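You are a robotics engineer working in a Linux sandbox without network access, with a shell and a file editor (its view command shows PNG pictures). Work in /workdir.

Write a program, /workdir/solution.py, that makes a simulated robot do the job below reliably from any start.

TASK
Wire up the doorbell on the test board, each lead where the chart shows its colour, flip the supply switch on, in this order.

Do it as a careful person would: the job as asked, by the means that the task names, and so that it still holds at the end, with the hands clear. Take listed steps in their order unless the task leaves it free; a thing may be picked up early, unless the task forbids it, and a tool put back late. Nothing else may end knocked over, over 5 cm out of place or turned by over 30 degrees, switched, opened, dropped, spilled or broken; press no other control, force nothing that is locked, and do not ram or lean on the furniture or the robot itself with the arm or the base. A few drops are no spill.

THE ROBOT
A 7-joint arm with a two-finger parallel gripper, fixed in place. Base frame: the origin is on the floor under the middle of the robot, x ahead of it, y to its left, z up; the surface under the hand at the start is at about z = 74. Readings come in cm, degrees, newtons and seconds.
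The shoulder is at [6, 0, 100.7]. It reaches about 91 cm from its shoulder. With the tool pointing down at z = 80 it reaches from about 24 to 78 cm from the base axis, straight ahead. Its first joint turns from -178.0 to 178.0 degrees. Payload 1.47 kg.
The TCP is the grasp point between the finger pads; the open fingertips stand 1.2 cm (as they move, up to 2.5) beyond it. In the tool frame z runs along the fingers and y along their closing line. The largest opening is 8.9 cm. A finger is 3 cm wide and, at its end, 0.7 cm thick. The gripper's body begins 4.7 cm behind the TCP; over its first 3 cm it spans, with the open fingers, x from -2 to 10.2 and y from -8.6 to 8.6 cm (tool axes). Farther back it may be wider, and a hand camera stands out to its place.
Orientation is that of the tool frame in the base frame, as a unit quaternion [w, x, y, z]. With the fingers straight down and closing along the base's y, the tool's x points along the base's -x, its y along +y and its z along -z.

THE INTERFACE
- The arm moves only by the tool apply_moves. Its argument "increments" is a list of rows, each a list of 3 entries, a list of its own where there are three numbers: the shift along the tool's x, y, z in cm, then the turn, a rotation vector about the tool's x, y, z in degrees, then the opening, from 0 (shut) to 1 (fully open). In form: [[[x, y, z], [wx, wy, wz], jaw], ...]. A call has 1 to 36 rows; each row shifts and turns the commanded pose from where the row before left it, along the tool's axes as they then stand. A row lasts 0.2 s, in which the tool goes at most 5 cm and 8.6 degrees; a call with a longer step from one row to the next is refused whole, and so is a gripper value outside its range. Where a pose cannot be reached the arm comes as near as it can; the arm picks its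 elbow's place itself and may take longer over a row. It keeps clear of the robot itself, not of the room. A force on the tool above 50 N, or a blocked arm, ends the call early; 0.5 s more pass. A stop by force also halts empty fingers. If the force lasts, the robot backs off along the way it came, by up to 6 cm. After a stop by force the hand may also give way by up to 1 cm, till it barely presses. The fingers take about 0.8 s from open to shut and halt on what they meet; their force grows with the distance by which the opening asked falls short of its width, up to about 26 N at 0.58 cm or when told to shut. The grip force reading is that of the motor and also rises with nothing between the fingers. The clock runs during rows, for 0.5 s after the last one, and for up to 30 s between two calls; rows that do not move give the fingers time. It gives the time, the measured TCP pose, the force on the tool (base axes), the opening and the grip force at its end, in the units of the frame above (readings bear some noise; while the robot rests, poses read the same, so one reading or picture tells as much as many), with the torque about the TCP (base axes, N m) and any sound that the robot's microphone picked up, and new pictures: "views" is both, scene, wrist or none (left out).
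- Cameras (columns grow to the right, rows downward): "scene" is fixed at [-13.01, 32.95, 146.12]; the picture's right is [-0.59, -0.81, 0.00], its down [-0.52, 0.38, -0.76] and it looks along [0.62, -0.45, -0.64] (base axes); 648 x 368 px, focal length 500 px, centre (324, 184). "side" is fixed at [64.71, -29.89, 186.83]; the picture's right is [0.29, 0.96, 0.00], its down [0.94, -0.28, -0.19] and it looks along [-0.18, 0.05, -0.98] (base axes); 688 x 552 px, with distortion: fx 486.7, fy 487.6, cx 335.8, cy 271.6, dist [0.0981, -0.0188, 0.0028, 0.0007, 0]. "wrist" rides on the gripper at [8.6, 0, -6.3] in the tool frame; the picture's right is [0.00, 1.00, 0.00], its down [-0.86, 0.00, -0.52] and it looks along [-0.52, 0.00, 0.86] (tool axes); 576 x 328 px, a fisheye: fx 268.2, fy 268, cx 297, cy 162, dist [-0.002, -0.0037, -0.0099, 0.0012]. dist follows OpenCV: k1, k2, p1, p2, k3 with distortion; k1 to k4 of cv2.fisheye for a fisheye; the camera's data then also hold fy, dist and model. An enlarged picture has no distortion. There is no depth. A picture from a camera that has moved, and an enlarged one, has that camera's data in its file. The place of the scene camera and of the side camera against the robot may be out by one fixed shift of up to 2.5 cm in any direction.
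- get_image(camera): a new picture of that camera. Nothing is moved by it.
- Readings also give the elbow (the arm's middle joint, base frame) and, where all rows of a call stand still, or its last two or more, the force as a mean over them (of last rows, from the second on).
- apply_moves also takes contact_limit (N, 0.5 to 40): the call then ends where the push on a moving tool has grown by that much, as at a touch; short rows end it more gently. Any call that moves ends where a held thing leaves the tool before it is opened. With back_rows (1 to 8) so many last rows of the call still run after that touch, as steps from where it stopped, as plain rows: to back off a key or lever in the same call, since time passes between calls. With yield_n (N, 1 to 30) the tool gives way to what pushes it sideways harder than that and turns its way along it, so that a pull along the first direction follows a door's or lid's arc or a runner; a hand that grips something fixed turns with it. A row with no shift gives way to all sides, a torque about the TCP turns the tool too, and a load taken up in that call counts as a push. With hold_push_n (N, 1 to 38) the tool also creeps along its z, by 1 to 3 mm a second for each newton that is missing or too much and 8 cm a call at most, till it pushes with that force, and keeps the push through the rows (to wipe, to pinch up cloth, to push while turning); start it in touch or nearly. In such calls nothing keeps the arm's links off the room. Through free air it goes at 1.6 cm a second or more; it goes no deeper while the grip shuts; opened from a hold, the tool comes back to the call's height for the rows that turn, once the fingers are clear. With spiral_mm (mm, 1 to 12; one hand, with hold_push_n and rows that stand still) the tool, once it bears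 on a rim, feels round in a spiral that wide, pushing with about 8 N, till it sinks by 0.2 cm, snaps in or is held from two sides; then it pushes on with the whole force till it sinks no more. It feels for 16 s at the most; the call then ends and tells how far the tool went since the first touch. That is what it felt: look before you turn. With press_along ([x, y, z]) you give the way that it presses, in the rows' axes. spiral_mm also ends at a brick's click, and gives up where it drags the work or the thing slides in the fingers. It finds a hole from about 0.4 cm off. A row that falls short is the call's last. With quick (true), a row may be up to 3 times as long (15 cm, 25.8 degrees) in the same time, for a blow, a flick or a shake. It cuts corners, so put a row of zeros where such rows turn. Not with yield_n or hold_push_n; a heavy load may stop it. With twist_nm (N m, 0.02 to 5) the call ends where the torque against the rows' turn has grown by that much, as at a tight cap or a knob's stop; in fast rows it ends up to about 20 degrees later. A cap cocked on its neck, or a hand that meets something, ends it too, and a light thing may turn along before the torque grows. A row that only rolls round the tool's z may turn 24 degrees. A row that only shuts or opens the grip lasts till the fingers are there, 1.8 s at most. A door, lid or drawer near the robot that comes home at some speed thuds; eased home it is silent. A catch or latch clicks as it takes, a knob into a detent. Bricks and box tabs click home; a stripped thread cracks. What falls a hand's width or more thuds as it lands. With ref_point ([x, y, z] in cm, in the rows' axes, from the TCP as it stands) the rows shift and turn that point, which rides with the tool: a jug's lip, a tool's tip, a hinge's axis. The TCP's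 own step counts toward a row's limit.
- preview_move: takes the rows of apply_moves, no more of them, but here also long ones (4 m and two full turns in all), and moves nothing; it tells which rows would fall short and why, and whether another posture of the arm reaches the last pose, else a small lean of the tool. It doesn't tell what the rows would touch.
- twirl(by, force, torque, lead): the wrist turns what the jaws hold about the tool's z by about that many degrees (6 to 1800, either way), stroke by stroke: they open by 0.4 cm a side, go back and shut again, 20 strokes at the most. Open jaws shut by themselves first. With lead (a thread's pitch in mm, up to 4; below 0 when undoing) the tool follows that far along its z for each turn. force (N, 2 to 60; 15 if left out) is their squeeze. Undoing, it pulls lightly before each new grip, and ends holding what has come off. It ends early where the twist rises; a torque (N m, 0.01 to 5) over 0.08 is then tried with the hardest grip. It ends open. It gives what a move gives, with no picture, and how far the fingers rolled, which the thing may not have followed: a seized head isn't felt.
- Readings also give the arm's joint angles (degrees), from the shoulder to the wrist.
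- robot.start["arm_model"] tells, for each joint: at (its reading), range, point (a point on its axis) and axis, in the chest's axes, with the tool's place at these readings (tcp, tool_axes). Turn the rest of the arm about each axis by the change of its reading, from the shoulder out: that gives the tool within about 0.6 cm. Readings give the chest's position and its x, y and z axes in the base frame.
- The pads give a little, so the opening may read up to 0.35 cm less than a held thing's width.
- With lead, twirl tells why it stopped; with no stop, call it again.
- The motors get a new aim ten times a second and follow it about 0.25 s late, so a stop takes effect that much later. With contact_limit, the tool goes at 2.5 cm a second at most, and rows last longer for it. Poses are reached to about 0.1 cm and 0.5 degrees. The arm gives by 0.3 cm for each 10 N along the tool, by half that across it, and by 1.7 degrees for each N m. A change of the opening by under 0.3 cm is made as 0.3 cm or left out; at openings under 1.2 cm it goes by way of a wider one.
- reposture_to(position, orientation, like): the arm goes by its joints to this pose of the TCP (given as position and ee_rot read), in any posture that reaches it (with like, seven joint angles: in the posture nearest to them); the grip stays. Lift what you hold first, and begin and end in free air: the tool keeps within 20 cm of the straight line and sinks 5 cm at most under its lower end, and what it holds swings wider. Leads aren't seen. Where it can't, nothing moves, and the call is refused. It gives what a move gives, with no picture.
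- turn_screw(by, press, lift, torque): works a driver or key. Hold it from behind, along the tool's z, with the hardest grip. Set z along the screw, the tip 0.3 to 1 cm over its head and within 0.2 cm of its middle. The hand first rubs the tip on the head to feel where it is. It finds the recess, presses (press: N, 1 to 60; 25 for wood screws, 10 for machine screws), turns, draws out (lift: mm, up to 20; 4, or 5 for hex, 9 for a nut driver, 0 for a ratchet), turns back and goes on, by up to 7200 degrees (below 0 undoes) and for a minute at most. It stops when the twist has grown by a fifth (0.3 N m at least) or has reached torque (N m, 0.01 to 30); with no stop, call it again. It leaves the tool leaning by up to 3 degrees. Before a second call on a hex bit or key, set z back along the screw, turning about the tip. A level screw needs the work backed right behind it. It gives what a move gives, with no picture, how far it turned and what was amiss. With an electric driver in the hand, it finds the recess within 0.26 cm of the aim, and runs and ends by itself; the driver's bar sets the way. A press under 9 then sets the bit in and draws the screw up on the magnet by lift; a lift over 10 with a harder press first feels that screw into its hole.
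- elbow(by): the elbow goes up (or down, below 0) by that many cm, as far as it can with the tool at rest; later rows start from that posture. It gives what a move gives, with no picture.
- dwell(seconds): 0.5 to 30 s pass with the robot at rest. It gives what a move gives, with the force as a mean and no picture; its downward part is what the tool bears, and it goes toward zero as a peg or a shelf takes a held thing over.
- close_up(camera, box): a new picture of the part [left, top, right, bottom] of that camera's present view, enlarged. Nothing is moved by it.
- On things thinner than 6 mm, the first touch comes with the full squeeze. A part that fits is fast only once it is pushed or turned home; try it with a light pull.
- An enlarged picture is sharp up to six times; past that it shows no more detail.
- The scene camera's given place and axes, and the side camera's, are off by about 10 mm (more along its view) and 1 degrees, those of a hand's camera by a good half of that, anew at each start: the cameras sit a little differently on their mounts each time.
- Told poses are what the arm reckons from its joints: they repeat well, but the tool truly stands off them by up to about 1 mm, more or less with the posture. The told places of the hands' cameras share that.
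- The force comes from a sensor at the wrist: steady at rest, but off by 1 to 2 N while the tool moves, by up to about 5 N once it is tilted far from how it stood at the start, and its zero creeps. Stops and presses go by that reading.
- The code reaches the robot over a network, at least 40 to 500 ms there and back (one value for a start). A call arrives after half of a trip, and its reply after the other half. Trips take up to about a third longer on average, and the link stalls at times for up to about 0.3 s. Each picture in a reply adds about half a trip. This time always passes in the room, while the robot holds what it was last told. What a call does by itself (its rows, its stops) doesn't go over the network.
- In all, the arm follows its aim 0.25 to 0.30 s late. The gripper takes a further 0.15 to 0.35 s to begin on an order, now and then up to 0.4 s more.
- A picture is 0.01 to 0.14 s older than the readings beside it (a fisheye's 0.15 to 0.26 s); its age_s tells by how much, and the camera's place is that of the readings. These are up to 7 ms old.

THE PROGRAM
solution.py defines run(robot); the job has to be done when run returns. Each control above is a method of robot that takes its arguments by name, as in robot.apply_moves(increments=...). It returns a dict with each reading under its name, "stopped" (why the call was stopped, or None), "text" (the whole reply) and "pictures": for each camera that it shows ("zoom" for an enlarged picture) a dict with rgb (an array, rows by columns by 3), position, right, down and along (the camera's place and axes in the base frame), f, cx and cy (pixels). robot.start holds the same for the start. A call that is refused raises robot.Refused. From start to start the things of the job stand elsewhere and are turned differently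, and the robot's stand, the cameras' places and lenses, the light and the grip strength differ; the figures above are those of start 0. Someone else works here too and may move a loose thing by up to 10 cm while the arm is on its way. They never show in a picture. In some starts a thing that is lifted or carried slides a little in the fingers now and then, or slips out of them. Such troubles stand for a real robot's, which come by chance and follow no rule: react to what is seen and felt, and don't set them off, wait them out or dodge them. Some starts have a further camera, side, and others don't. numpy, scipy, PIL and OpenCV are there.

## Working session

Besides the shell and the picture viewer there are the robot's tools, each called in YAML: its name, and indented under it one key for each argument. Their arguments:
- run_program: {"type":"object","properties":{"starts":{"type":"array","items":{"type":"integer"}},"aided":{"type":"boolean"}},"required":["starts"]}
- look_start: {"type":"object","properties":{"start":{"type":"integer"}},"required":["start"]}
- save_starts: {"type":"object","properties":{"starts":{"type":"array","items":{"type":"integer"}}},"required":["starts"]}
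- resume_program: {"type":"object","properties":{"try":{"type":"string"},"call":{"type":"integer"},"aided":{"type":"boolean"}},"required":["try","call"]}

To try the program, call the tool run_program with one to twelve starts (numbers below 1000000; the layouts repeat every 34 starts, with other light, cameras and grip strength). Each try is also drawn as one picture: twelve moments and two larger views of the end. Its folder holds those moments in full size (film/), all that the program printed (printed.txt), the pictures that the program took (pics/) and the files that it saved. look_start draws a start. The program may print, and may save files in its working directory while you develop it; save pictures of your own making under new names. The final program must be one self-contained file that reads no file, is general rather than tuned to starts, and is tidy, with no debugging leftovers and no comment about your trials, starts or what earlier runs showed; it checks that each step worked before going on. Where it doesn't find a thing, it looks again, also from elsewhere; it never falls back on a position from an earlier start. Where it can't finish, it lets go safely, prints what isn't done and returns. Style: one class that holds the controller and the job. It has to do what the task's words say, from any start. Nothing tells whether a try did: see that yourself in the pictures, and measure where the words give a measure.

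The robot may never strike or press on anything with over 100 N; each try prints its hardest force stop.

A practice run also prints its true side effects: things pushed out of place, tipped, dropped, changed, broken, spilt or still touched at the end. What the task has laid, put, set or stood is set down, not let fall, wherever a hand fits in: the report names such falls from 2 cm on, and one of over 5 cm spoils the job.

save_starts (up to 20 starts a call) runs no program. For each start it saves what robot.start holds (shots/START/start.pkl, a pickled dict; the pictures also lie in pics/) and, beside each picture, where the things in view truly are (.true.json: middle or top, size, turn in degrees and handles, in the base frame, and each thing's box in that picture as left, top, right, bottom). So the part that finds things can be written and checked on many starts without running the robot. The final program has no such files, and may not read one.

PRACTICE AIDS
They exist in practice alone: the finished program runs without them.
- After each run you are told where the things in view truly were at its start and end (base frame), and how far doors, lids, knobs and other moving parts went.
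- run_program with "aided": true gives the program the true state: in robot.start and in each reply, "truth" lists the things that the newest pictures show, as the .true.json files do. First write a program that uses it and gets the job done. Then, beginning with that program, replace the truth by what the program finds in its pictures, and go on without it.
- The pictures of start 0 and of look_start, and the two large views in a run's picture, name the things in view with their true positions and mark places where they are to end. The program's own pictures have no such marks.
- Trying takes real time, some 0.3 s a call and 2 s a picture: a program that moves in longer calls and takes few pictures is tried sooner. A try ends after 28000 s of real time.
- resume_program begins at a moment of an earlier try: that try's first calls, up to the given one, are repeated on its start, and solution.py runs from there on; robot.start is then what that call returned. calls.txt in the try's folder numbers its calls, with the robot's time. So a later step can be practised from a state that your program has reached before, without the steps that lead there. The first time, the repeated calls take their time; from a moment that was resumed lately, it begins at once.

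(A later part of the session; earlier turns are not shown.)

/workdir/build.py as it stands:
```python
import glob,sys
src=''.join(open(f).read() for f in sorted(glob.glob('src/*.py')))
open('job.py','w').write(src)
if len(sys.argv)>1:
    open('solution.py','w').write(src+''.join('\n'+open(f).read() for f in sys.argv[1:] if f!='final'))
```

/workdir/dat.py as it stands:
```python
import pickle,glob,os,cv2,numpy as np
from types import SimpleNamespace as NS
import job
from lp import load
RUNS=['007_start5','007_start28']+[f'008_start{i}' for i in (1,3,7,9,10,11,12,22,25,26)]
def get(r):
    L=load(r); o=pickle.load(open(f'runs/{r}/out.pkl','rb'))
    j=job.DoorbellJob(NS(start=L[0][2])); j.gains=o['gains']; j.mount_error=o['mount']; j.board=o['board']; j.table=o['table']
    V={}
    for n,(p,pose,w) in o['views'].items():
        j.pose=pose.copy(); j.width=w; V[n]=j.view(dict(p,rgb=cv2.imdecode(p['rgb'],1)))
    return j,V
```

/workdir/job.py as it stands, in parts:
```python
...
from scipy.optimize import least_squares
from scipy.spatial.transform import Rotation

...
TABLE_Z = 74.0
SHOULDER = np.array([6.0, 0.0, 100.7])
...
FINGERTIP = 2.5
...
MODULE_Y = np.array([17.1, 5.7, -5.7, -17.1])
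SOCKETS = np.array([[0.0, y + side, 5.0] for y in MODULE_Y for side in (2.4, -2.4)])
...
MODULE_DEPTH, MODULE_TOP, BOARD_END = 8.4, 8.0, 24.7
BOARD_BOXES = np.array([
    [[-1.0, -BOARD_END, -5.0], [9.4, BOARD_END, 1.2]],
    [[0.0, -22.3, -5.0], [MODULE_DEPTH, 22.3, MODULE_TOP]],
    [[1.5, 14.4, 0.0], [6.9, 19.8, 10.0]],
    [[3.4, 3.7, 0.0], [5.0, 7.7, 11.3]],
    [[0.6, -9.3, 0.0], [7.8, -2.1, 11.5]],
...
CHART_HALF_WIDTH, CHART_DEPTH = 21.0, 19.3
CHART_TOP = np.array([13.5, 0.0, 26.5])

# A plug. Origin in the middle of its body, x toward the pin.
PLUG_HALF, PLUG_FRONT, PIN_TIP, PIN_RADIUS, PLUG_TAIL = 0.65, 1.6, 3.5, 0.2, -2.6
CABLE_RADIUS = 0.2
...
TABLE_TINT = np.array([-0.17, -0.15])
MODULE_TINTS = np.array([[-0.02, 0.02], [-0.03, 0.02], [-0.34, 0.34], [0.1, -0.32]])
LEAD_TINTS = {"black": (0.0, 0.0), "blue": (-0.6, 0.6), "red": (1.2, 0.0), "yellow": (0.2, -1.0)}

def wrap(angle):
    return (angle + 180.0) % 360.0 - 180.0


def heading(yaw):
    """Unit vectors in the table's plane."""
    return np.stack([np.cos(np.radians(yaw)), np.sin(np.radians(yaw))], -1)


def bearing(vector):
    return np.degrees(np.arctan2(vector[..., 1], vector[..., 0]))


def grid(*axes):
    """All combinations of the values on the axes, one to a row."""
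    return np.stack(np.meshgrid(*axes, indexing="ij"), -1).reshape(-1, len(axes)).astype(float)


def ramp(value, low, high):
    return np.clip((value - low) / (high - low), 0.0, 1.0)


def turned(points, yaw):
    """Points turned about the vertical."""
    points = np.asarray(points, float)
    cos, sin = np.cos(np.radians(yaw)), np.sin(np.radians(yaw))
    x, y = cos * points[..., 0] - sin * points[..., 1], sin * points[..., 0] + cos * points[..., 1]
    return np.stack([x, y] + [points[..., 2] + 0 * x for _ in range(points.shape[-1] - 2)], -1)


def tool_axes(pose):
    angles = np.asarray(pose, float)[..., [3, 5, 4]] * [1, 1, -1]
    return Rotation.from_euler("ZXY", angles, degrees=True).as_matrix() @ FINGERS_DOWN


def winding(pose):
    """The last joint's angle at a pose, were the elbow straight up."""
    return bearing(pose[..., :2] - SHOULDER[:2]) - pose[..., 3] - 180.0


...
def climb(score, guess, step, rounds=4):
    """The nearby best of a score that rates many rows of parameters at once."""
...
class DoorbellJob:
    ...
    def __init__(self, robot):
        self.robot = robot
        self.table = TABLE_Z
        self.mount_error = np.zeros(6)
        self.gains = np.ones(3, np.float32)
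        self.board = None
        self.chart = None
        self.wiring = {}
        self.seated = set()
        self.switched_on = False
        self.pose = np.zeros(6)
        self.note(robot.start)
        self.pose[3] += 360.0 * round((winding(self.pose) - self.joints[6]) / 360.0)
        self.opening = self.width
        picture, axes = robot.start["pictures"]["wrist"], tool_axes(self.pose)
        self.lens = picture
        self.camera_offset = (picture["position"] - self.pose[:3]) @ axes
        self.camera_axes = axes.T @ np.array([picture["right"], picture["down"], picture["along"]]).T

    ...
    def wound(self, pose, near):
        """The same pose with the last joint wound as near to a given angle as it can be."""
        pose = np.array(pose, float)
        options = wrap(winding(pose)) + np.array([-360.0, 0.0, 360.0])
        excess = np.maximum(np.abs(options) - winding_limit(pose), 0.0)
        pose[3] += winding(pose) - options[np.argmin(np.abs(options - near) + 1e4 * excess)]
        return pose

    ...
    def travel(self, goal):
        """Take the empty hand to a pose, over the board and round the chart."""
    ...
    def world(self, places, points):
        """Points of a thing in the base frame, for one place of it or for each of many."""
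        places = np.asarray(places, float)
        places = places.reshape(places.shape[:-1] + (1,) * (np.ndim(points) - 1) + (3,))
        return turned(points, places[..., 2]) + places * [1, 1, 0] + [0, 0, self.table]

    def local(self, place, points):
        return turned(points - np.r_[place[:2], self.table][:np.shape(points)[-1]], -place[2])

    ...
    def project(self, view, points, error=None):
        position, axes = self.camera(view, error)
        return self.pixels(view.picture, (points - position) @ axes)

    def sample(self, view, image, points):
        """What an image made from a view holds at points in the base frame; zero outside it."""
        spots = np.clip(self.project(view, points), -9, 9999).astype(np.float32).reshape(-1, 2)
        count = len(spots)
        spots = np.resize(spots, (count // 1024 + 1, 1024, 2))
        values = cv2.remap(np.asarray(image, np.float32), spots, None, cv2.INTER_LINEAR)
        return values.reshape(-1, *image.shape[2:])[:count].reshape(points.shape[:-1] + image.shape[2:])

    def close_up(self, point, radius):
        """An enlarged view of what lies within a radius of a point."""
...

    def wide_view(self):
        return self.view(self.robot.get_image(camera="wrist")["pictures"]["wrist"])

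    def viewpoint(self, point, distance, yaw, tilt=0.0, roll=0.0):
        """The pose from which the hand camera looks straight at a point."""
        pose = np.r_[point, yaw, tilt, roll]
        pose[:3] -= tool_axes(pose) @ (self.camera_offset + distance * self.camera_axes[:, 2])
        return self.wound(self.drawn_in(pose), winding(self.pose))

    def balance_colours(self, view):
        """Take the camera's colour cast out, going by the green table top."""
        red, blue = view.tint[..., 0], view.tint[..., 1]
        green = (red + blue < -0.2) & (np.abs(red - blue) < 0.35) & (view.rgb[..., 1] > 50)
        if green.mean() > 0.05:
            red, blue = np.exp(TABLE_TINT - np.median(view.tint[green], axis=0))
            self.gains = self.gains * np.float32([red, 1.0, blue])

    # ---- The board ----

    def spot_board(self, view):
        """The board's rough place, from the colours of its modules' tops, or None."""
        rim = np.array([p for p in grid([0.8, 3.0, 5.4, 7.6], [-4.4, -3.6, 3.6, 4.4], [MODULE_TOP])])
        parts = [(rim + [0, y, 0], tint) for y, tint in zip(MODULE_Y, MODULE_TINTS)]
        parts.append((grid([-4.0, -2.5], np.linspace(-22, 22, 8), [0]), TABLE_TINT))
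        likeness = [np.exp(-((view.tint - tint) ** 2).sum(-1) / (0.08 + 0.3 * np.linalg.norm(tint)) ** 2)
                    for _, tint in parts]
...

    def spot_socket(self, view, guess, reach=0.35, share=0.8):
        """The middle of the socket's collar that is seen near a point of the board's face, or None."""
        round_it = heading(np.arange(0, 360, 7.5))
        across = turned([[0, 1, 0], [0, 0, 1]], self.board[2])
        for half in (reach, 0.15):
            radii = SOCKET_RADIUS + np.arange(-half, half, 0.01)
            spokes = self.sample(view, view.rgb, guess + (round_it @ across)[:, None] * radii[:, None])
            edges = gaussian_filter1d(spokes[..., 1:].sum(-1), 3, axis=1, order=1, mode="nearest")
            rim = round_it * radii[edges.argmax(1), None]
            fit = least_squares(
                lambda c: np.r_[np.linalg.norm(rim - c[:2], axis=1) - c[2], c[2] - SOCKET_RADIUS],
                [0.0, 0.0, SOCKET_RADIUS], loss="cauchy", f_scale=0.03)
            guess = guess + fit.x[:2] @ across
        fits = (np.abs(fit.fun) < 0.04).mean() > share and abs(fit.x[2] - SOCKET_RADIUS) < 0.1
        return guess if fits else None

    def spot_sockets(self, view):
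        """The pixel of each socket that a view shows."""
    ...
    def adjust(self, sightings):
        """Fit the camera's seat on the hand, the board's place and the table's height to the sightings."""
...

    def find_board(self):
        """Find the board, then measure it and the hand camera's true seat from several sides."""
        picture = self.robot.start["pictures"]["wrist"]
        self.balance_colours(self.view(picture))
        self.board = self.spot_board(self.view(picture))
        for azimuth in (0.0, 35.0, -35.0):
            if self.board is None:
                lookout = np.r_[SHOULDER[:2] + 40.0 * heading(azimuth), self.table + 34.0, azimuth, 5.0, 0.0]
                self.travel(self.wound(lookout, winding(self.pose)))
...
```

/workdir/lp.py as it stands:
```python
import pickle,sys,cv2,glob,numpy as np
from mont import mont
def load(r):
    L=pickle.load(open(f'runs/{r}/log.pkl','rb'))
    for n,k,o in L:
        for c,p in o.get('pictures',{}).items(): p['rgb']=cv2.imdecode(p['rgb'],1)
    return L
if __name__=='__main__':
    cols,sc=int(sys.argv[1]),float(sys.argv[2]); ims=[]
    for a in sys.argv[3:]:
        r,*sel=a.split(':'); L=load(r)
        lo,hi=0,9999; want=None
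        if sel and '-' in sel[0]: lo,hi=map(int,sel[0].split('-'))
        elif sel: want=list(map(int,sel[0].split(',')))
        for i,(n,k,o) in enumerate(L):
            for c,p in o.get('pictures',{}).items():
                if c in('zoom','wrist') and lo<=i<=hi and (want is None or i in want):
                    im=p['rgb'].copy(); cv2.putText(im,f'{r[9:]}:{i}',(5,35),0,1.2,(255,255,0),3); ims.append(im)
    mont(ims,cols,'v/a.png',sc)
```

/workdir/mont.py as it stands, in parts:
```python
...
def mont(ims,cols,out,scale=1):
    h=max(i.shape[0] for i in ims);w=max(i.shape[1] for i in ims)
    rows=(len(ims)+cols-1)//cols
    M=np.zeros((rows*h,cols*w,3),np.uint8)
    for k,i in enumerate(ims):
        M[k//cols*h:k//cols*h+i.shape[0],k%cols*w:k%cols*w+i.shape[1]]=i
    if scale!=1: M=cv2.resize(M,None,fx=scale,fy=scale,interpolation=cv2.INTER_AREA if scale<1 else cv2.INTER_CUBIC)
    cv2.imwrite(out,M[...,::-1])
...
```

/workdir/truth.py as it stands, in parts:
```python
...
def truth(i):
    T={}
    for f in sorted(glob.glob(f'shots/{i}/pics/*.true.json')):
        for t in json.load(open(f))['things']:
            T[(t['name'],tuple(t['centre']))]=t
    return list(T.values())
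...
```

View /workdir/v/a.png

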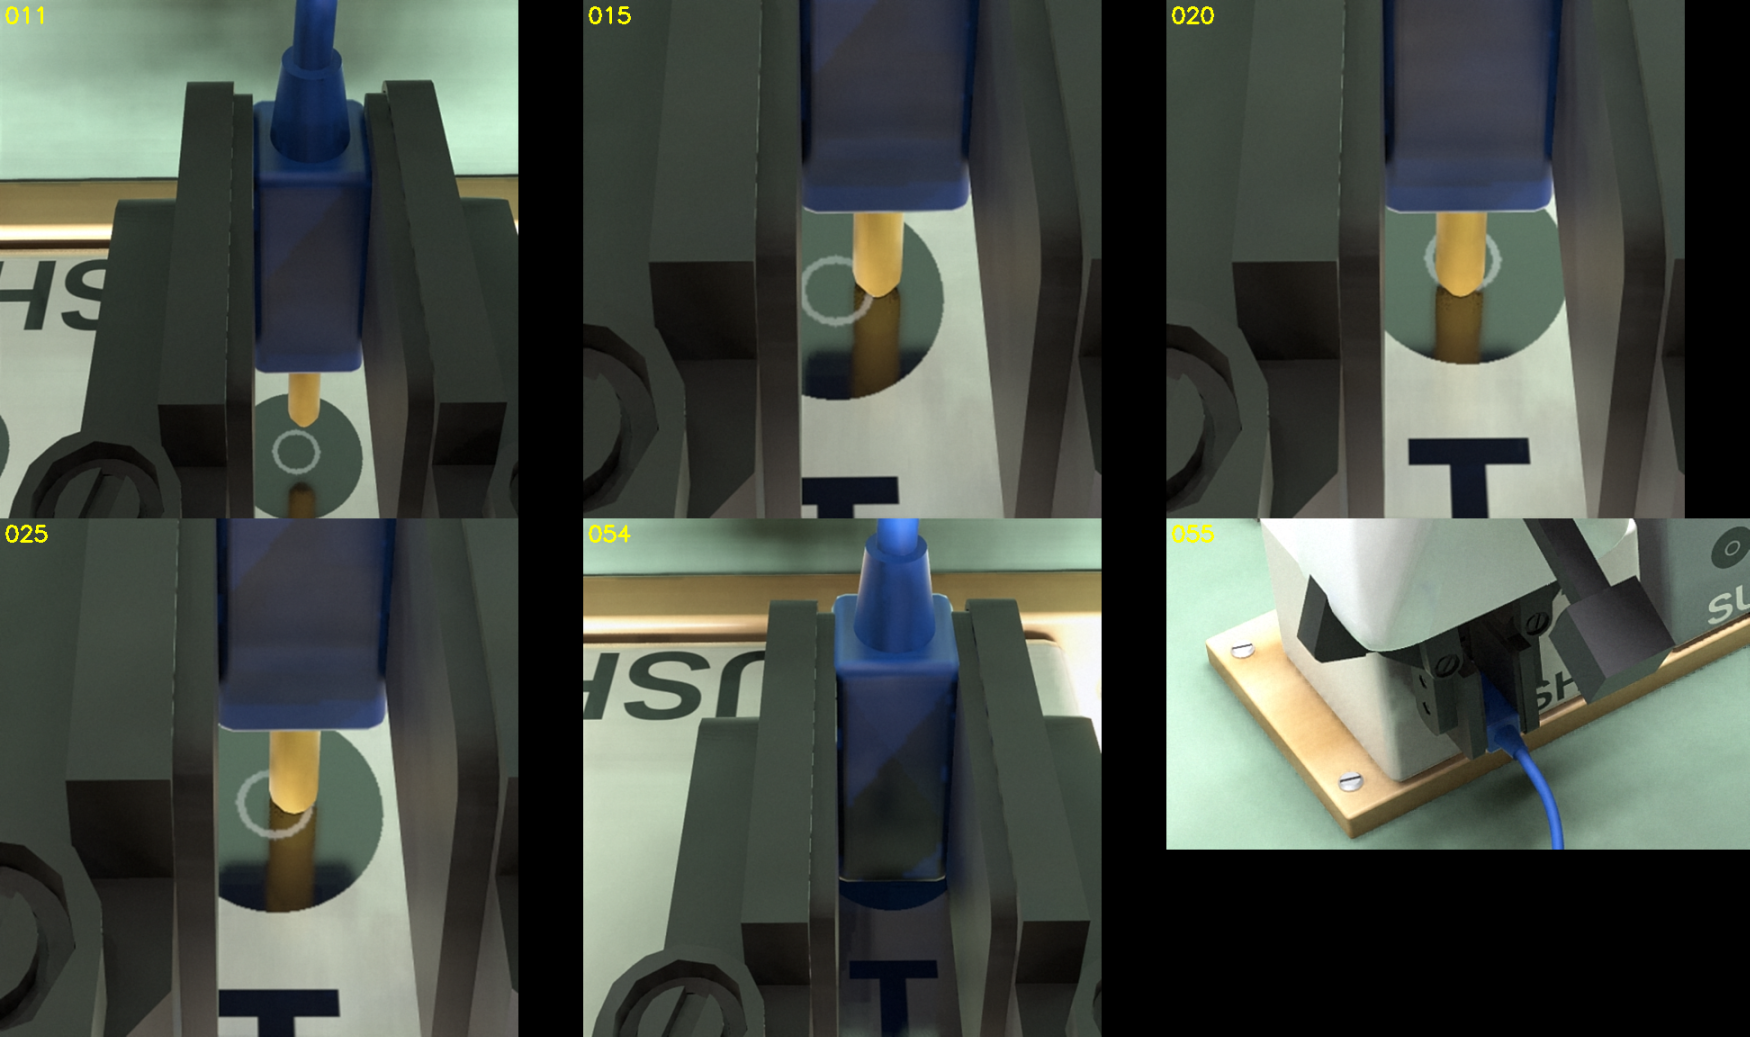

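```bash
cd /workdir; python3 - <<'E'
import re
h=open('src/00_head.py').read()
h=h.replace("from scipy.spatial.transform","from scipy.sparse.csgraph import dijkstra\nfrom scipy.spatial.distance import cdist\nfrom scipy.spatial.transform")
h=h.replace("CHART_TOP = np.array([13.5, 0.0, 26.5])\n","""CHART_TOP = np.array([15.0, 0.0, 26.0])
CHART_BOX_Y = np.array([15.3, 5.1, -5.1, -15.3])
""")
h=h.replace("""LEAD_TINTS = {"black": (0.0, 0.0), "blue": (-0.6, 0.6), "red": (1.2, 0.0), "yellow": (0.2, -1.0)}""",
"""PAPER_TINT = np.array([0.02, -0.06])
CHART_BOX_TINTS = np.array([[0.0, 0.0], [-0.04, 0.0], [-0.45, 0.4], [0.14, -0.42]])
INK_TINTS = {"black": (0.0, 0.0), "blue": (-0.5, 0.55), "red": (1.1, 0.0), "yellow": (0.2, -1.0)}""")
h=h.replace('''def turned(''','''def likeness(tints, tint):
    """From 0 to 1, how near tints are to one tint."""
    return np.exp(-((tints - tint) ** 2).sum(-1) / (0.08 + 0.3 * np.linalg.norm(tint)) ** 2)


def turned(''')
open('src/00_head.py','w').write(h)

s=open('src/20_see.py').read()
a=s.index('    # ---- The board ----'); b=s.index('    def spot_socket(')
s=s[:a]+'''    def spot_pattern(self, view, parts, places):
        """The place at which parts, each given as points and their tint, fit a view, or None."""
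        images = [likeness(view.tint, tint) for _, tint in parts]

        def score(trials):
            means = [self.sample(view, image, self.world(trials, points)).mean(1)
                     for image, (points, _) in zip(images, parts)]
            return np.prod(np.array(means) + 0.02, axis=0) ** (1 / len(parts))

        scores = np.concatenate([score(part) for part in np.array_split(places, 8)])
        place, quality = climb(score, places[scores.argmax()], [0.8, 0.8, 3.0])
        return place if quality > 0.4 else None

    # ---- The board ----

    def spot_board(self, view):
        """The board's rough place, from the colours of its modules' tops, or None."""
        rim = grid([0.8, 3.0, 5.4, 7.6], [-4.4, -3.6, 3.6, 4.4], [MODULE_TOP])
        parts = [(rim + [0, y, 0], tint) for y, tint in zip(MODULE_Y, MODULE_TINTS)]
        parts.append((grid([-4.0, -2.5], np.linspace(-22, 22, 8), [0]), TABLE_TINT))
        return self.spot_pattern(
            view, parts, grid(np.arange(25, 85, 1.5), np.arange(-45, 45, 1.5), np.arange(-32, 33, 8)))

'''+s[b:]
a=s.index('    def find_board(')
s=s[:a]+'''    def measure_board(self):
        """Look at the sockets from several sides; true once board and camera fit all that was seen."""
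        side = np.sign(winding(self.pose))
        sightings = []
        for aside, distance, yaw, tilt, roll in (
                (0, 30, 15, 22, 0), (0, 22, 52, 22, 0), (-6, 19, 15, -3, 0), (6, 19, 25, 22, 22),
                (0, 21, 15, 42, 0), (-6, 22, 20, 20, -15), (0, 26, 40, 25, 0), (6, 20, 20, 8, 0)):
            target = self.world(self.board, [0.0, -side * aside, 5.0 + 0.08 * max(tilt, 0)])
            self.travel(self.viewpoint(target, distance, self.board[2] + side * yaw, tilt, side * roll))
            view = self.close_up(target, 0.8 * distance)
            seen = self.spot_sockets(view)
            if not sightings and len(seen) < len(SOCKETS) - 1:
                return False
            if len(seen) >= 3:
                sightings.append((view, seen))
                if self.adjust(sightings) < 2.5 and len(sightings) >= 5:
                    return True
        return False

    def find_board(self):
        """Find the board, and with it the hand camera's true seat."""
        picture = self.robot.start["pictures"]["wrist"]
        for azimuth in (None, 0.0, -25.0, 25.0):
            if azimuth is not None:
                lookout = np.r_[SHOULDER[:2] + 38.0 * heading(azimuth), self.table + 34.0, azimuth, 3.0, 0.0]
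                self.travel(self.wound(lookout, winding(self.pose)))
                picture = self.robot.get_image(camera="wrist")["pictures"]["wrist"]
            self.balance_colours(self.view(picture))
            self.board = self.spot_board(self.view(picture))
            if self.board is not None and self.measure_board():
                return
            self.mount_error, self.table = np.zeros(6), TABLE_Z
        raise RuntimeError("the test board is not to be found")

    # ---- The chart ----

    @staticmethod
    def on_chart(across, up):
        """A grid of points on the chart's face."""
        return grid(across, up) @ np.array([[0.0, 1.0, 0.0], CHART_TOP / np.linalg.norm(CHART_TOP)])

    def spot_chart(self, view):
        """The chart's place and the colour of the line at each of its terminals, or None."""
        parts = [(self.on_chart(y + np.array([-3.9, 0, 3.9]), [15.6, 17.5, 19.5, 24.2]), tint)
                 for y, tint in zip(CHART_BOX_Y, CHART_BOX_TINTS)]
        parts.append((self.on_chart([-19.5, -10.2, 0, 10.2, 19.5], [8, 13.5]), PAPER_TINT))
        places = self.board + grid(np.arange(8, 42, 1.5), np.arange(-30, 30, 1.5), np.arange(-40, 41, 8))
        place = self.spot_pattern(view, parts, places)
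        if place is None:
            return None
        stubs = np.array([self.on_chart([y + side], np.arange(11.5, 14.5, 0.5))
                          for y in CHART_BOX_Y for side in (2.15, -2.15)])
        light = np.log(view.rgb.min(-1) + 20.0)

        def contrast(trials, bright, dark):
            lit, unlit = (self.sample(view, light, self.world(trials, points)) for points in (bright, dark))
            return np.clip(lit - unlit, 0.0, 0.6)

        def outline(inset):
            return np.vstack([self.on_chart(np.arange(-18, 19, 4), [inset, np.linalg.norm(CHART_TOP) - inset]),
                              self.on_chart([inset - CHART_HALF_WIDTH, CHART_HALF_WIDTH - inset], range(3, 30, 3))])

        def lines(trials):
            return np.minimum(*[contrast(trials, stubs + [0, side, 0], stubs) for side in (-1.0, 1.0)]).mean(-1)

        def score(trials):
            return lines(trials).mean(-1) + contrast(trials, outline(0.4), outline(-0.4)).mean(-1)

        places = place + grid(np.arange(-3, 3.1, 0.5), np.arange(-1.5, 1.6, 0.3), np.arange(-8, 9, 2))
        place, _ = climb(score, places[score(places).argmax()], [0.25, 0.15, 1.0], 2)
        inks = np.median(self.sample(view, view.tint, self.world(place, stubs)), axis=1)
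        colours = [list(INK_TINTS)[k] for k in cdist(inks, list(INK_TINTS.values())).argmin(1)]
        readable = lines(place).min() > 0.3 and all(colours.count(colour) == 2 for colour in colours)
        return (place, colours) if readable else None

    def read_chart(self):
        """Learn where the chart stands and which colour of lead belongs in each socket."""
        for aside, height, distance, tilt in ((0, 22, 42, 32), (10, 24, 40, 28), (-10, 24, 40, 28), (0, 18, 48, 20)):
            target = self.world(self.board, [24.0, aside, height])
            self.travel(self.viewpoint(target, distance, self.board[2] + 5.0 * np.sign(winding(self.pose)), tilt))
            found = self.spot_chart(self.close_up(target - [0, 0, 10.0], 40.0))
            if found:
                self.chart, self.wiring = found
                return
        raise RuntimeError("the chart cannot be read")
'''
a=s.index('    def wide_view('); b=s.index('    def viewpoint(')
s=s[:a]+s[b:]
open('src/20_see.py','w').write(s)
m=open('src/10_motion.py').read().replace("self.wiring = {}","self.wiring = []")
open('src/10_motion.py','w').write(m)
E
cat > src/30_leads.py <<'E'

    # ---- Finding the leads ----

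    def uncovered(self, view):
        """Zero where modules, chart or fingers cover a view, one elsewhere."""
        half = view.width / 2
        finger = np.vstack([grid([-1.8, 1.8], [half - 0.15, half + outside], [z])
                            for outside, z in ((1.0, FINGERTIP), (1.7, 1.4), (4.0, -4.0))])
        solids = [view.pose[:3] + (finger * [1, side, 1]) @ tool_axes(view.pose).T for side in (-1, 1)]
        solids += [self.world(self.board, grid(*np.maximum(box, [-99, -99, 1.2]).T)) for box in BOARD_BOXES[1:]]
        edges = [-CHART_HALF_WIDTH - 0.3, CHART_HALF_WIDTH + 0.3]
        solids.append(self.world(self.chart, np.vstack([
            grid([-0.6, CHART_DEPTH], edges, [0.0]), grid([CHART_TOP[0]], edges, [CHART_TOP[2] + 0.5])])))
        mask = np.ones(view.rgb.shape[:2], np.uint8)
        for solid in solids:
            corners = np.clip(self.project(view, solid), -20000, 20000).round().astype(np.int32)
            cv2.fillConvexPoly(mask, cv2.convexHull(corners), 0)
        return mask

    def lead_images(self, view):
        """For each colour of lead, how much each pixel of a view looks like it."""
        red, blue, light = view.tint[..., 0], view.tint[..., 1], view.rgb[..., 1]
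        uncovered = self.uncovered(view)
        table = likeness(view.tint, TABLE_TINT) ** 2 * uncovered * (light > 20)
        spread = 1.2 * view.picture["f"] / (view.picture["position"][2] - self.table)
        nearby, ground = (cv2.GaussianBlur(image, (0, 0), spread) for image in (table, table * light))
        darkness = 1.0 - light * nearby / (ground + 1e-3)
        greyness = 1.0 - np.linalg.norm(view.tint - [0.03, 0.0], axis=-1) / 0.25
        images = {"red": ramp(red, 0.3, 0.8) * ramp(blue, -1.2, -0.8),
                  "blue": ramp(blue - red, 0.3, 0.8),
                  "yellow": ramp(-blue, 0.55, 1.1) * ramp(-red, -0.7, -0.45) * ramp(-darkness, -0.5, -0.1),
                  "black": ramp(darkness + 0.35 * np.minimum(greyness, 2 * greyness), 0.35, 0.65)}
        return {colour: image * uncovered * ramp(nearby, 0.03, 0.12) for colour, image in images.items()}

    def spot_plugs(self, view, image, patch):
        """The places of the plugs that lie among the coloured points of a patch of the table."""
        def level(trials, source, xs, ys, z):
            return self.sample(view, source, self.world(trials, grid(xs, ys, [z])))

        def inside(trials, xs, ys):
            return sum(level(trials, image, xs, ys, z) for z in (0.1, 2 * PLUG_HALF - 0.1)).mean(1) / 2

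        def outside(trials, xs, ys):
            return 1.0 - np.minimum(*[level(trials, image, xs, ys, z) for z in (0.0, 2 * PLUG_HALF)]).mean(1)

        brass = ramp(view.tint[..., 0] - view.tint[..., 1], 0.1, 0.45) * ramp(-view.tint[..., 0], -0.7, -0.4)
        brass *= 1.0 - 0.7 * image

        def score(trials):
            body = inside(trials, np.linspace(-1.45, 1.45, 7), [-0.5, 0, 0.5])
            flanks = outside(trials, np.linspace(-1.4, 1.4, 5), [-0.9, 0.9])
            ends = outside(trials, [1.85, 2.1], [-0.5, 0.5]) + outside(trials, [-2.0, -2.4], [-0.7, 0.7]) / 2
            tail = level(trials, image, [-2.0, -2.4, -2.8, -3.2, -3.6], [0], PLUG_HALF).mean(1)
            pin = level(trials, brass, [2.3, 2.6, 2.9, 3.2], [0], PLUG_HALF).mean(1)
            pin -= level(trials, brass, [2.6, 3.2], [-0.6, 0.6], PLUG_HALF).mean(1)
            return body * (0.25 + 0.2 * flanks + 0.1 * ends + 0.15 * tail + 0.25 * pin)

        ring = np.c_[0.45 * heading(np.arange(0, 360, 45)), np.full(8, self.table + PLUG_HALF)]
        thick = patch[self.sample(view, image, np.c_[patch, 0 * patch[:, 0]][:, None] + ring).mean(1) > 0.75]
        plugs = []
        if len(thick):
            trials = np.array([[x, y, yaw] for x, y in thick[::len(thick) // 600 + 1] for yaw in range(0, 360, 12)])
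            scores = score(trials)
            for _ in range(5):
                if scores.max() > 0.4:
                    guess = trials[scores.argmax()]
                    place, quality = climb(score, guess, [0.12, 0.12, 4.0], 3)
                    if quality > 0.62 and all(np.linalg.norm((place - other)[:2]) > 1.1 for other, _ in plugs):
                        plugs.append((place, quality))
                    scores[(np.abs(self.local(guess, trials[:, :2])) < [2.6, 0.9]).all(1)] = 0.0
        return plugs

    def coloured(self, view, image, middle, height):
        """The points of a level round a middle at which an image is lit."""
        points = grid(np.arange(-36, 36, 0.2), np.arange(-36, 36, 0.2), [self.table + height]) + np.r_[middle[:2], 0]
        return points[self.sample(view, image, points) > 0.5, :2]

    def spot_cable(self, view, image, middle):
        """Knots along the cable that an image shows, as rows of x, y, direction and breadth."""
        points = self.coloured(view, image, middle, CABLE_RADIUS)
        points = points[::len(points) // 4000 + 1]
        knots, left = [], np.ones(len(points), bool)
        while left.any():
            distance = np.linalg.norm(points - points[left.argmax()], axis=1)
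            left &= distance > 0.9
            near = points[distance < 1.3]
            if len(near) >= 8:
                spreads, axes = np.linalg.eigh(np.cov(near.T))
                knots.append([*near.mean(0), bearing(axes[:, 1]), np.sqrt(12.0 * abs(spreads[0]))])
        return np.array(knots).reshape(-1, 4)

    def spot_leads(self, view, middle):
        """All that a view shows of the leads: loose plugs, cables and where they cover the table."""
        images = self.lead_images(view)
        plugs = [SimpleNamespace(colour=colour, place=place, quality=quality)
                 for colour in self.unfinished()
                 for place, quality in self.spot_plugs(
                     view, images[colour], self.coloured(view, images[colour], middle, PLUG_HALF))]
        cables = {colour: self.spot_cable(view, image, middle) for colour, image in images.items()}
        return SimpleNamespace(view=view, images=images, plugs=plugs, cables=cables)

    def unfinished(self):
        return sorted({colour for k, colour in enumerate(self.wiring) if k not in self.seated})
E
python3 build.py
cat > t_leads.py <<'E'
import time,sys
from dat import *
from job import *
from mont import mont
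from truth import truth
def draw(j,s):
    im=s.view.picture['rgb'].copy(); im[j.uncovered(s.view)==0]//=2
    for c,K in s.cables.items():
        for k in K:
            p=j.project(s.view,np.r_[k[:2],j.table+0.2]); cv2.circle(im,tuple(p.round().astype(int).tolist()),1,(255,255,255) if k[3]<0.75 else (255,0,255),-1)
    for p in s.plugs:
        q=j.project(s.view,j.world(p.place,np.array([[-1.6,-.9,1.3],[-1.6,.9,1.3],[1.6,.9,1.3],[3.5,0,.65],[1.6,-.9,1.3]])))
        cv2.polylines(im,[q.round().astype(np.int32)],True,(0,255,255),1)
    return im
if __name__=='__main__':
  ims=[]
  for r in RUNS:
    j,V=get(r); T=[t for t in truth(int(r[9:])) if t['name']=='banana plug']
    t0=time.time(); f=j.spot_chart(V['chart']); t1=time.time()
    j.chart,j.wiring=f; out=[]
    for s in (1,-1):
        S=j.spot_leads(V[f'side{s}'],j.world(j.board,[5,s*35,0])); ims.append(draw(j,S))
        for p in S.plugs:
            t=min(T,key=lambda t:np.linalg.norm(t['centre'][:2]-p.place[:2])); d=j.local(p.place,np.array(t['centre'][:2]))
            out.append(f"{p.colour[:3]}{p.quality:.2f}({d[0]:.1f},{d[1]:.1f},{wrap(t['yaw']+90-p.place[2]):.0f})")
    print(r[9:],np.round(j.chart,1),''.join(c[2] for c in j.wiring),f'{t1-t0:.1f} {time.time()-t1:.1f}',*out)
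  mont([ims[int(i)] for i in sys.argv[1:]],3,'v/a.png',1)
E
python3 t_leads.py 1 2 13 14 20 24
```

```text
5 [71.6  4.5 11.7] uaaduldl 0.1 0.5 bla0.86(0.6,-0.1,-1) bla0.89(0.6,-0.1,-2) bla0.69(6.2,-17.1,-8) bla0.66(-10.3,19.1,156) bla0.64(34.7,10.1,147) blu0.98(0.4,-0.0,-1) blu0.97(0.5,0.0,0) yel0.93(0.5,-0.1,-2) yel0.88(0.3,-0.1,0)
28 [ 72.  -10.4  12. ] uaaduldl 0.1 0.5 bla0.68(16.1,-19.2,40) bla0.86(0.5,0.0,1) bla0.69(-19.1,22.4,-152) bla0.90(0.4,0.1,0) bla0.63(-15.2,22.3,-152) blu0.91(0.3,-0.1,-1) blu0.86(0.3,-0.1,-1) red0.97(0.3,0.1,0) red0.94(0.3,0.0,0) yel0.95(0.3,0.0,1) yel0.94(0.4,0.1,-1)
1 [ 64.9 -10.9   8. ] uaaduldl 0.1 0.6 bla0.90(0.6,-0.2,-1) bla0.95(0.4,-0.2,-1) bla0.71(-0.6,-17.2,6) bla0.67(-4.7,17.1,-172) bla0.65(32.6,13.0,179) blu0.98(0.5,-0.2,-1) blu0.99(0.4,-0.2,-1) red0.99(0.2,-0.1,0) red0.97(0.1,-0.0,-1) yel0.96(0.3,-0.1,2) yel0.95(0.4,-0.2,-1)Traceback (most recent call last):
  File "/workdir/t_leads.py", line 20, in <module>
    j.chart,j.wiring=f; out=[]
    ^^^^^^^^^^^^^^^^
TypeError: cannot unpack non-iterable NoneType object
```

View /workdir/v/a.png

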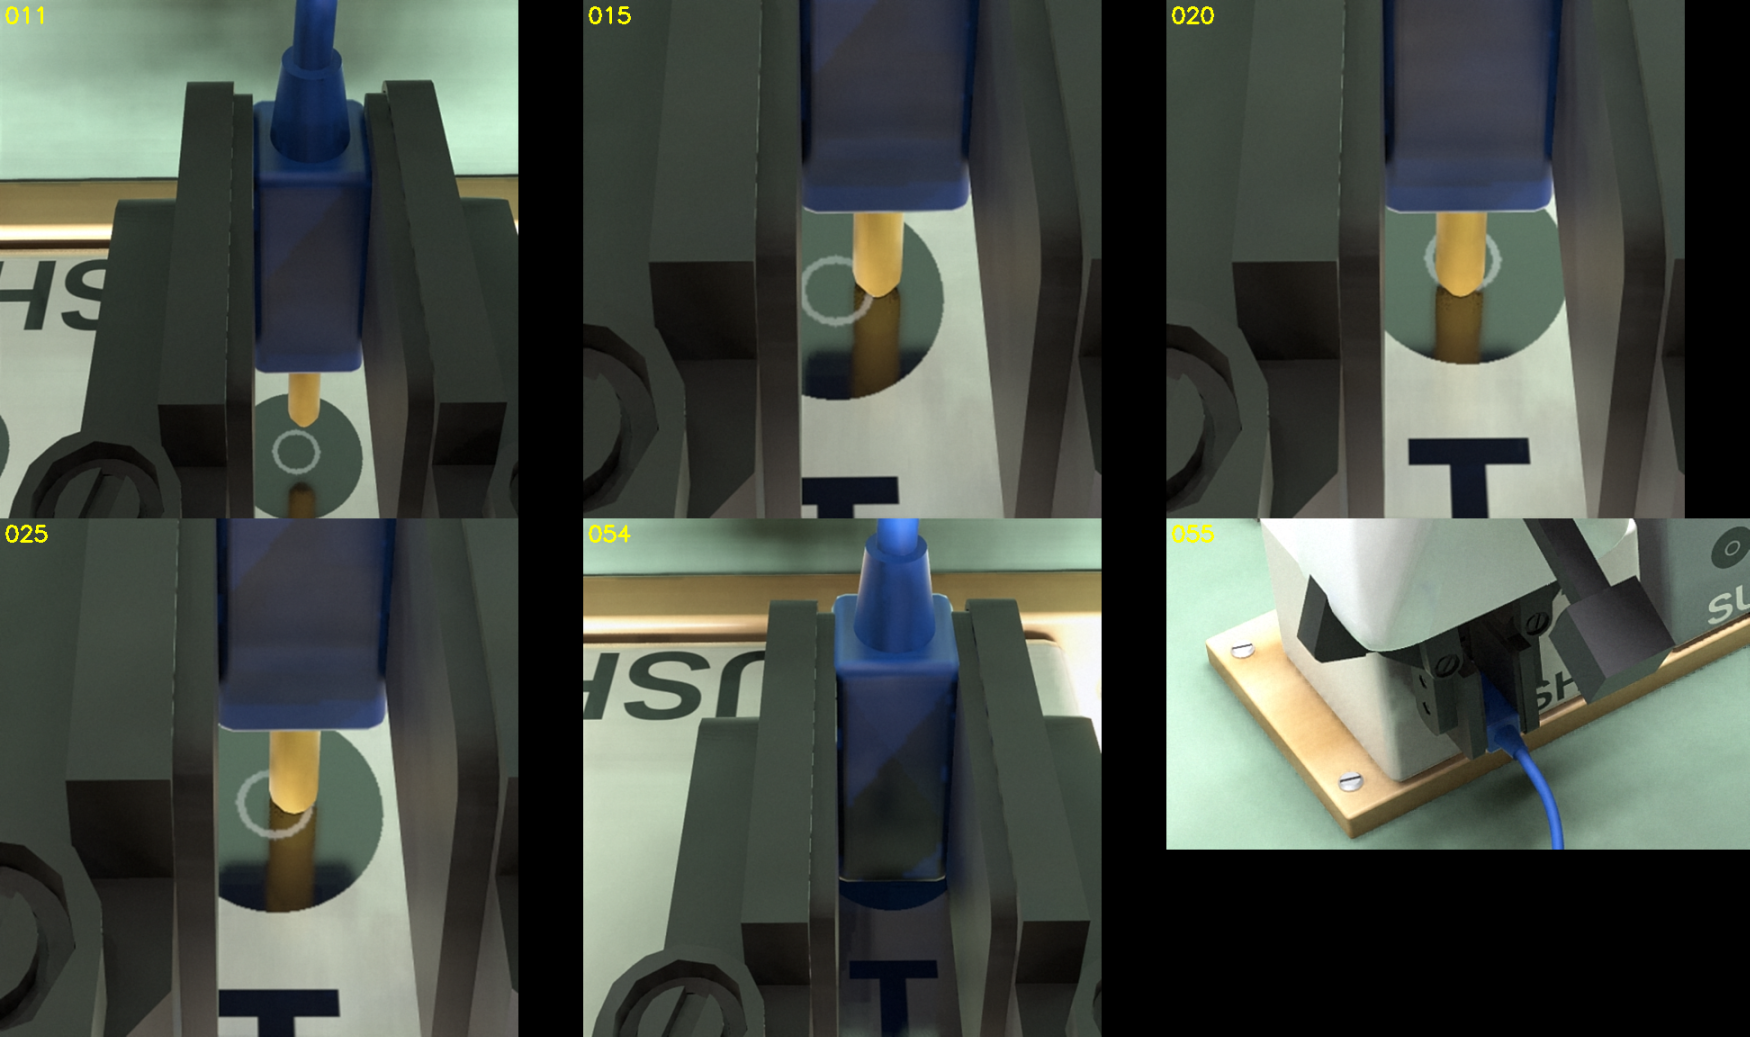

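```bash
cd /workdir; python3 - <<'E'
from dat import *
from job import *
for r,c in (('008_start3',[83.1,-9.2,3.4]),('008_start9',[86.9,-0.4,-16.5]),('008_start10',[78.2,-8.8,-4.6]),('008_start12',[80.2,-6.8,3.6]),('008_start1',[64.9,-10.9,8]),('007_start5',[71.6,4.5,11.7])):
    j,V=get(r); v=V['chart']
    f=lambda P: np.round(np.median(j.sample(v,v.tint,j.world(c,P)),0).astype(float),2).tolist()
    print([f(j.on_chart(y + np.array([-3.9, 0, 3.9]), [15.6, 17.5, 19.5, 24.2])) for y in CHART_BOX_Y], f(j.on_chart([-19.5, -10.2, 0, 10.2, 19.5], [8, 13.5])),[f(j.on_chart([y],[12,13,14])) for y in (17.45,13.15,2.95,-7.25)], j.spot_chart(v) is not None)
E
```

```text
[[-0.01, -0.0], [-0.02, 0.01], [-0.32, 0.34], [0.13, -0.32]] [0.02, -0.05] [[-0.2, 0.36], [0.02, -0.06], [0.6, -0.08], [0.12, -0.63]] False
[[0.02, -0.02], [-0.02, 0.02], [-0.34, 0.37], [0.13, -0.32]] [0.03, -0.04] [[-0.1, 0.3], [0.04, -0.06], [0.7, -0.08], [0.17, -0.87]] False
[[0.01, -0.03], [-0.03, 0.0], [-0.35, 0.36], [0.13, -0.35]] [0.03, -0.05] [[-0.23, 0.42], [0.06, -0.09], [1.04, -0.15], [0.19, -1.3]] False
[[-0.01, 0.04], [-0.02, 0.01], [-0.35, 0.35], [0.13, -0.32]] [0.01, -0.04] [[-0.35, 0.52], [0.05, -0.02], [1.09, -0.09], [0.12, -1.11]] True
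[[0.02, -0.02], [-0.03, 0.03], [-0.35, 0.39], [0.13, -0.33]] [0.03, -0.04] [[-0.29, 0.47], [0.05, -0.05], [0.89, -0.1], [0.18, -0.99]] True
[[0.01, -0.01], [-0.03, 0.02], [-0.33, 0.38], [0.12, -0.29]] [0.03, -0.04] [[-0.34, 0.52], [0.06, -0.04], [1.14, -0.11], [0.17, -1.15]] True
```

```bash
cd /workdir; cat > ed.py <<'E'
import glob
def rep(old,new,cnt=1):
    hits=[f for f in sorted(glob.glob('/workdir/src/*.py')) if old in open(f).read()]
    assert len(hits)==1,(len(hits),old[:60])
    s=open(hits[0]).read(); assert cnt==0 or s.count(old)==cnt,(s.count(old),old[:60])
    open(hits[0],'w').write(s.replace(old,new))
def method(name,new):
    import re
    for f in sorted(glob.glob('/workdir/src/*.py')):
        s=open(f).read(); m=re.search(rf'^    def {name}\(.*?(?=^    def |^    # ----|^    @|^\S|\Z)',s,re.S|re.M)
        if m:
            tail=m.group(0)[len(m.group(0).rstrip('\n')):]
            open(f,'w').write(s[:m.start()]+(new.strip('\n')+tail if new else '')+s[m.end():]); return
    raise KeyError(name)
E
python3 - <<'E'
from ed import *
rep('''CHART_BOX_TINTS = np.array([[0.0, 0.0], [-0.04, 0.0], [-0.45, 0.4], [0.14, -0.42]])
INK_TINTS = {"black": (0.0, 0.0), "blue": (-0.5, 0.55), "red": (1.1, 0.0), "yellow": (0.2, -1.0)}''','''INK_TINTS = {"black": (0.04, -0.05), "blue": (-0.22, 0.4), "red": (0.8, -0.1), "yellow": (0.15, -0.8)}''')
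rep("CHART_BOX_TINTS","MODULE_TINTS")
rep("[0.1, -0.32]","[0.11, -0.32]"); rep("[0.02, -0.06]","[0.03, -0.04]")
method('lead_images','''
    def lead_images(self, view):
        """For each colour of lead, how much each pixel of a view looks like it."""
        red, blue, light = view.tint[..., 0], view.tint[..., 1], view.rgb[..., 1]
        uncovered = self.uncovered(view)
        table = likeness(view.tint, TABLE_TINT) ** 2 * uncovered * (light > 20)
        spread = 1.2 * view.picture["f"] / (view.picture["position"][2] - self.table)
        nearby, ground = (cv2.GaussianBlur(image, (0, 0), spread) for image in (table, table * light))
        darkness = 1.0 - light * nearby / (ground + 1e-3)
        greyness = 1.0 - np.linalg.norm(view.tint - [0.03, 0.0], axis=-1) / 0.25
        images = {"red": ramp(red, 0.3, 0.8) * ramp(blue, -1.2, -0.8),
                  "blue": ramp(blue - red, 0.3, 0.8),
                  "yellow": ramp(-blue, 0.55, 1.1) * ramp(-red, -0.7, -0.45) * ramp(-darkness, -0.5, -0.1)}
        plate = self.outlined(view, [self.world(self.board, grid(*BOARD_BOXES[0, :, :2].T, [0.0, 1.2]))])
        known = cv2.morphologyEx(np.uint8(sum(images.values(), table + plate) > 0.3), cv2.MORPH_OPEN, np.ones((4, 4)))
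        margin = cv2.distanceTransform(1 - known, cv2.DIST_L2, 5) < 2.0 * spread
        enclosed = cv2.distanceTransform(np.pad(np.uint8(margin), 1), cv2.DIST_L2, 5)[1:-1, 1:-1] > 2.0 * spread
        images["black"] = ramp(darkness + 0.35 * np.minimum(greyness, 2 * greyness), 0.35, 0.65) * enclosed
        return {colour: image * uncovered * (nearby > 0.03) for colour, image in images.items()}
''')
rep('''        mask = np.ones(view.rgb.shape[:2], np.uint8)
        for solid in solids:
            corners = np.clip(self.project(view, solid), -20000, 20000).round().astype(np.int32)
            cv2.fillConvexPoly(mask, cv2.convexHull(corners), 0)
        return mask
''','''        return 1 - self.outlined(view, solids)
''')
rep('''    def uncovered(''','''    def outlined(self, view, solids):
        """One where convex solids, given by their corners, show in a view, zero elsewhere."""
        mask = np.zeros(view.rgb.shape[:2], np.uint8)
        for solid in solids:
            corners = np.clip(self.project(view, solid), -20000, 20000).round().astype(np.int32)
            cv2.fillConvexPoly(mask, cv2.convexHull(corners), 1)
        return mask

    def uncovered(''')
E
python3 build.py; python3 t_leads.py 0 2 13 14 20 24 | sed 's/ uaaduldl//'
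```

```text
5 [71.7  4.5 11.9] 0.1 0.4 bla0.86(0.6,-0.1,-1) bla0.89(0.6,-0.1,-2) blu0.98(0.4,-0.0,-1) blu0.97(0.5,0.0,0) yel0.93(0.5,-0.1,-2) yel0.88(0.3,-0.1,0)
28 [ 71.9 -10.4  11.9] 0.1 0.4 bla0.90(0.4,0.1,0) bla0.86(0.5,0.0,1) blu0.91(0.3,-0.1,-1) blu0.86(0.3,-0.1,-1) red0.97(0.3,0.1,0) red0.94(0.3,0.0,0) yel0.95(0.3,0.0,1) yel0.94(0.4,0.1,-1)
1 [ 64.9 -11.    8. ] 0.1 0.4 bla0.90(0.6,-0.2,-1) bla0.95(0.4,-0.2,-1) blu0.98(0.5,-0.2,-1) blu0.99(0.4,-0.2,-1) red0.99(0.2,-0.1,0) red0.97(0.1,-0.0,-1) yel0.96(0.3,-0.1,2) yel0.95(0.4,-0.2,-1)
3 [82.6 -9.2  3.1] 0.1 0.4 bla0.89(0.5,0.1,0) bla0.84(0.5,0.1,-1) blu0.83(0.2,0.1,0) blu0.88(0.2,-0.0,0) red0.97(0.3,0.1,0) red0.91(0.3,0.1,0) yel0.75(0.4,0.2,1) yel0.72(0.4,0.2,1)
7 [78.6 -4.3  1.9] 0.1 0.4 bla0.97(0.6,-0.2,-1) bla0.94(0.5,-0.3,-1) blu0.99(0.5,-0.2,0) blu0.99(0.4,-0.2,0) red0.86(0.4,-0.4,-1) red0.90(0.4,-0.3,-1) yel0.92(0.2,-0.1,1) yel0.90(0.2,-0.1,0)
9 [ 86.5  -0.6 -15.8] 0.1 0.4 bla0.84(0.3,0.1,-1) bla0.83(0.3,0.0,-1) blu0.77(0.3,0.1,1) red0.96(0.4,0.0,-1) red0.97(0.4,0.0,0) yel0.93(0.3,0.1,0) yel0.91(0.3,0.1,0)
10 [78.  -8.7 -5. ] 0.1 0.4 bla0.84(1.0,0.2,-1) bla0.83(0.9,0.3,-1) blu0.98(0.5,0.0,0) blu0.98(0.6,0.0,0) red0.93(0.5,0.0,-1) red0.90(0.4,0.0,1) yel0.94(0.4,-0.0,-1) yel0.96(0.4,0.1,0)
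11 [ 73.4 -22.8   6.4] 0.1 0.4 bla0.89(0.4,0.2,0) bla0.84(0.3,0.2,-1) blu0.87(0.2,0.0,0) blu0.93(0.2,0.1,1) red0.94(0.7,0.2,0) red0.92(0.8,0.2,0) yel0.90(0.7,-0.1,2) yel0.88(0.9,-0.2,1)
12 [79.9 -6.7  3.3] 0.1 0.4 bla0.88(0.4,0.1,-2) bla0.88(0.4,-0.0,-1) blu0.95(0.5,0.1,1) blu0.95(0.6,0.1,1) red0.96(0.5,0.1,0) red0.97(0.6,0.1,-1) yel0.88(0.5,0.2,0) yel0.89(0.4,0.1,1)
22 [70.1  8.6 19.5] 0.1 0.4 bla0.84(0.4,0.0,0) bla0.83(0.5,-0.0,-1) blu0.97(0.4,-0.1,0) blu0.98(0.4,-0.0,0) red0.87(0.5,0.0,-1) red0.81(0.6,0.0,-3) yel0.91(0.5,0.1,1) yel0.92(0.4,0.1,1)
25 [78.7  2.6 -1.8] 0.1 0.4 bla0.93(0.6,-0.1,0) bla0.91(0.6,-0.1,0) blu0.99(0.4,-0.1,0) blu0.95(0.5,-0.2,-1) red0.91(0.3,-0.2,0) yel0.86(0.2,0.0,1) yel0.87(0.2,-0.0,1)
26 [ 78.1 -13.9   1.8] 0.1 0.4 bla0.96(0.5,-0.0,0) blu0.90(0.4,-0.0,-1) red0.96(0.3,-0.1,0) red0.98(0.4,-0.0,0) yel0.93(0.3,-0.0,0) yel0.90(0.3,0.1,1)Traceback (most recent call last):
  File "/workdir/t_leads.py", line 27, in <module>
    mont([ims[int(i)] for i in sys.argv[1:]],3,'v/a.png',1)
          ~~~^^^^^^^^
IndexError: list index out of range
```

```bash
cd /workdir; python3 t_leads.py 7 10 12 13 21 22 >/dev/null
```

```text
(no output)
```

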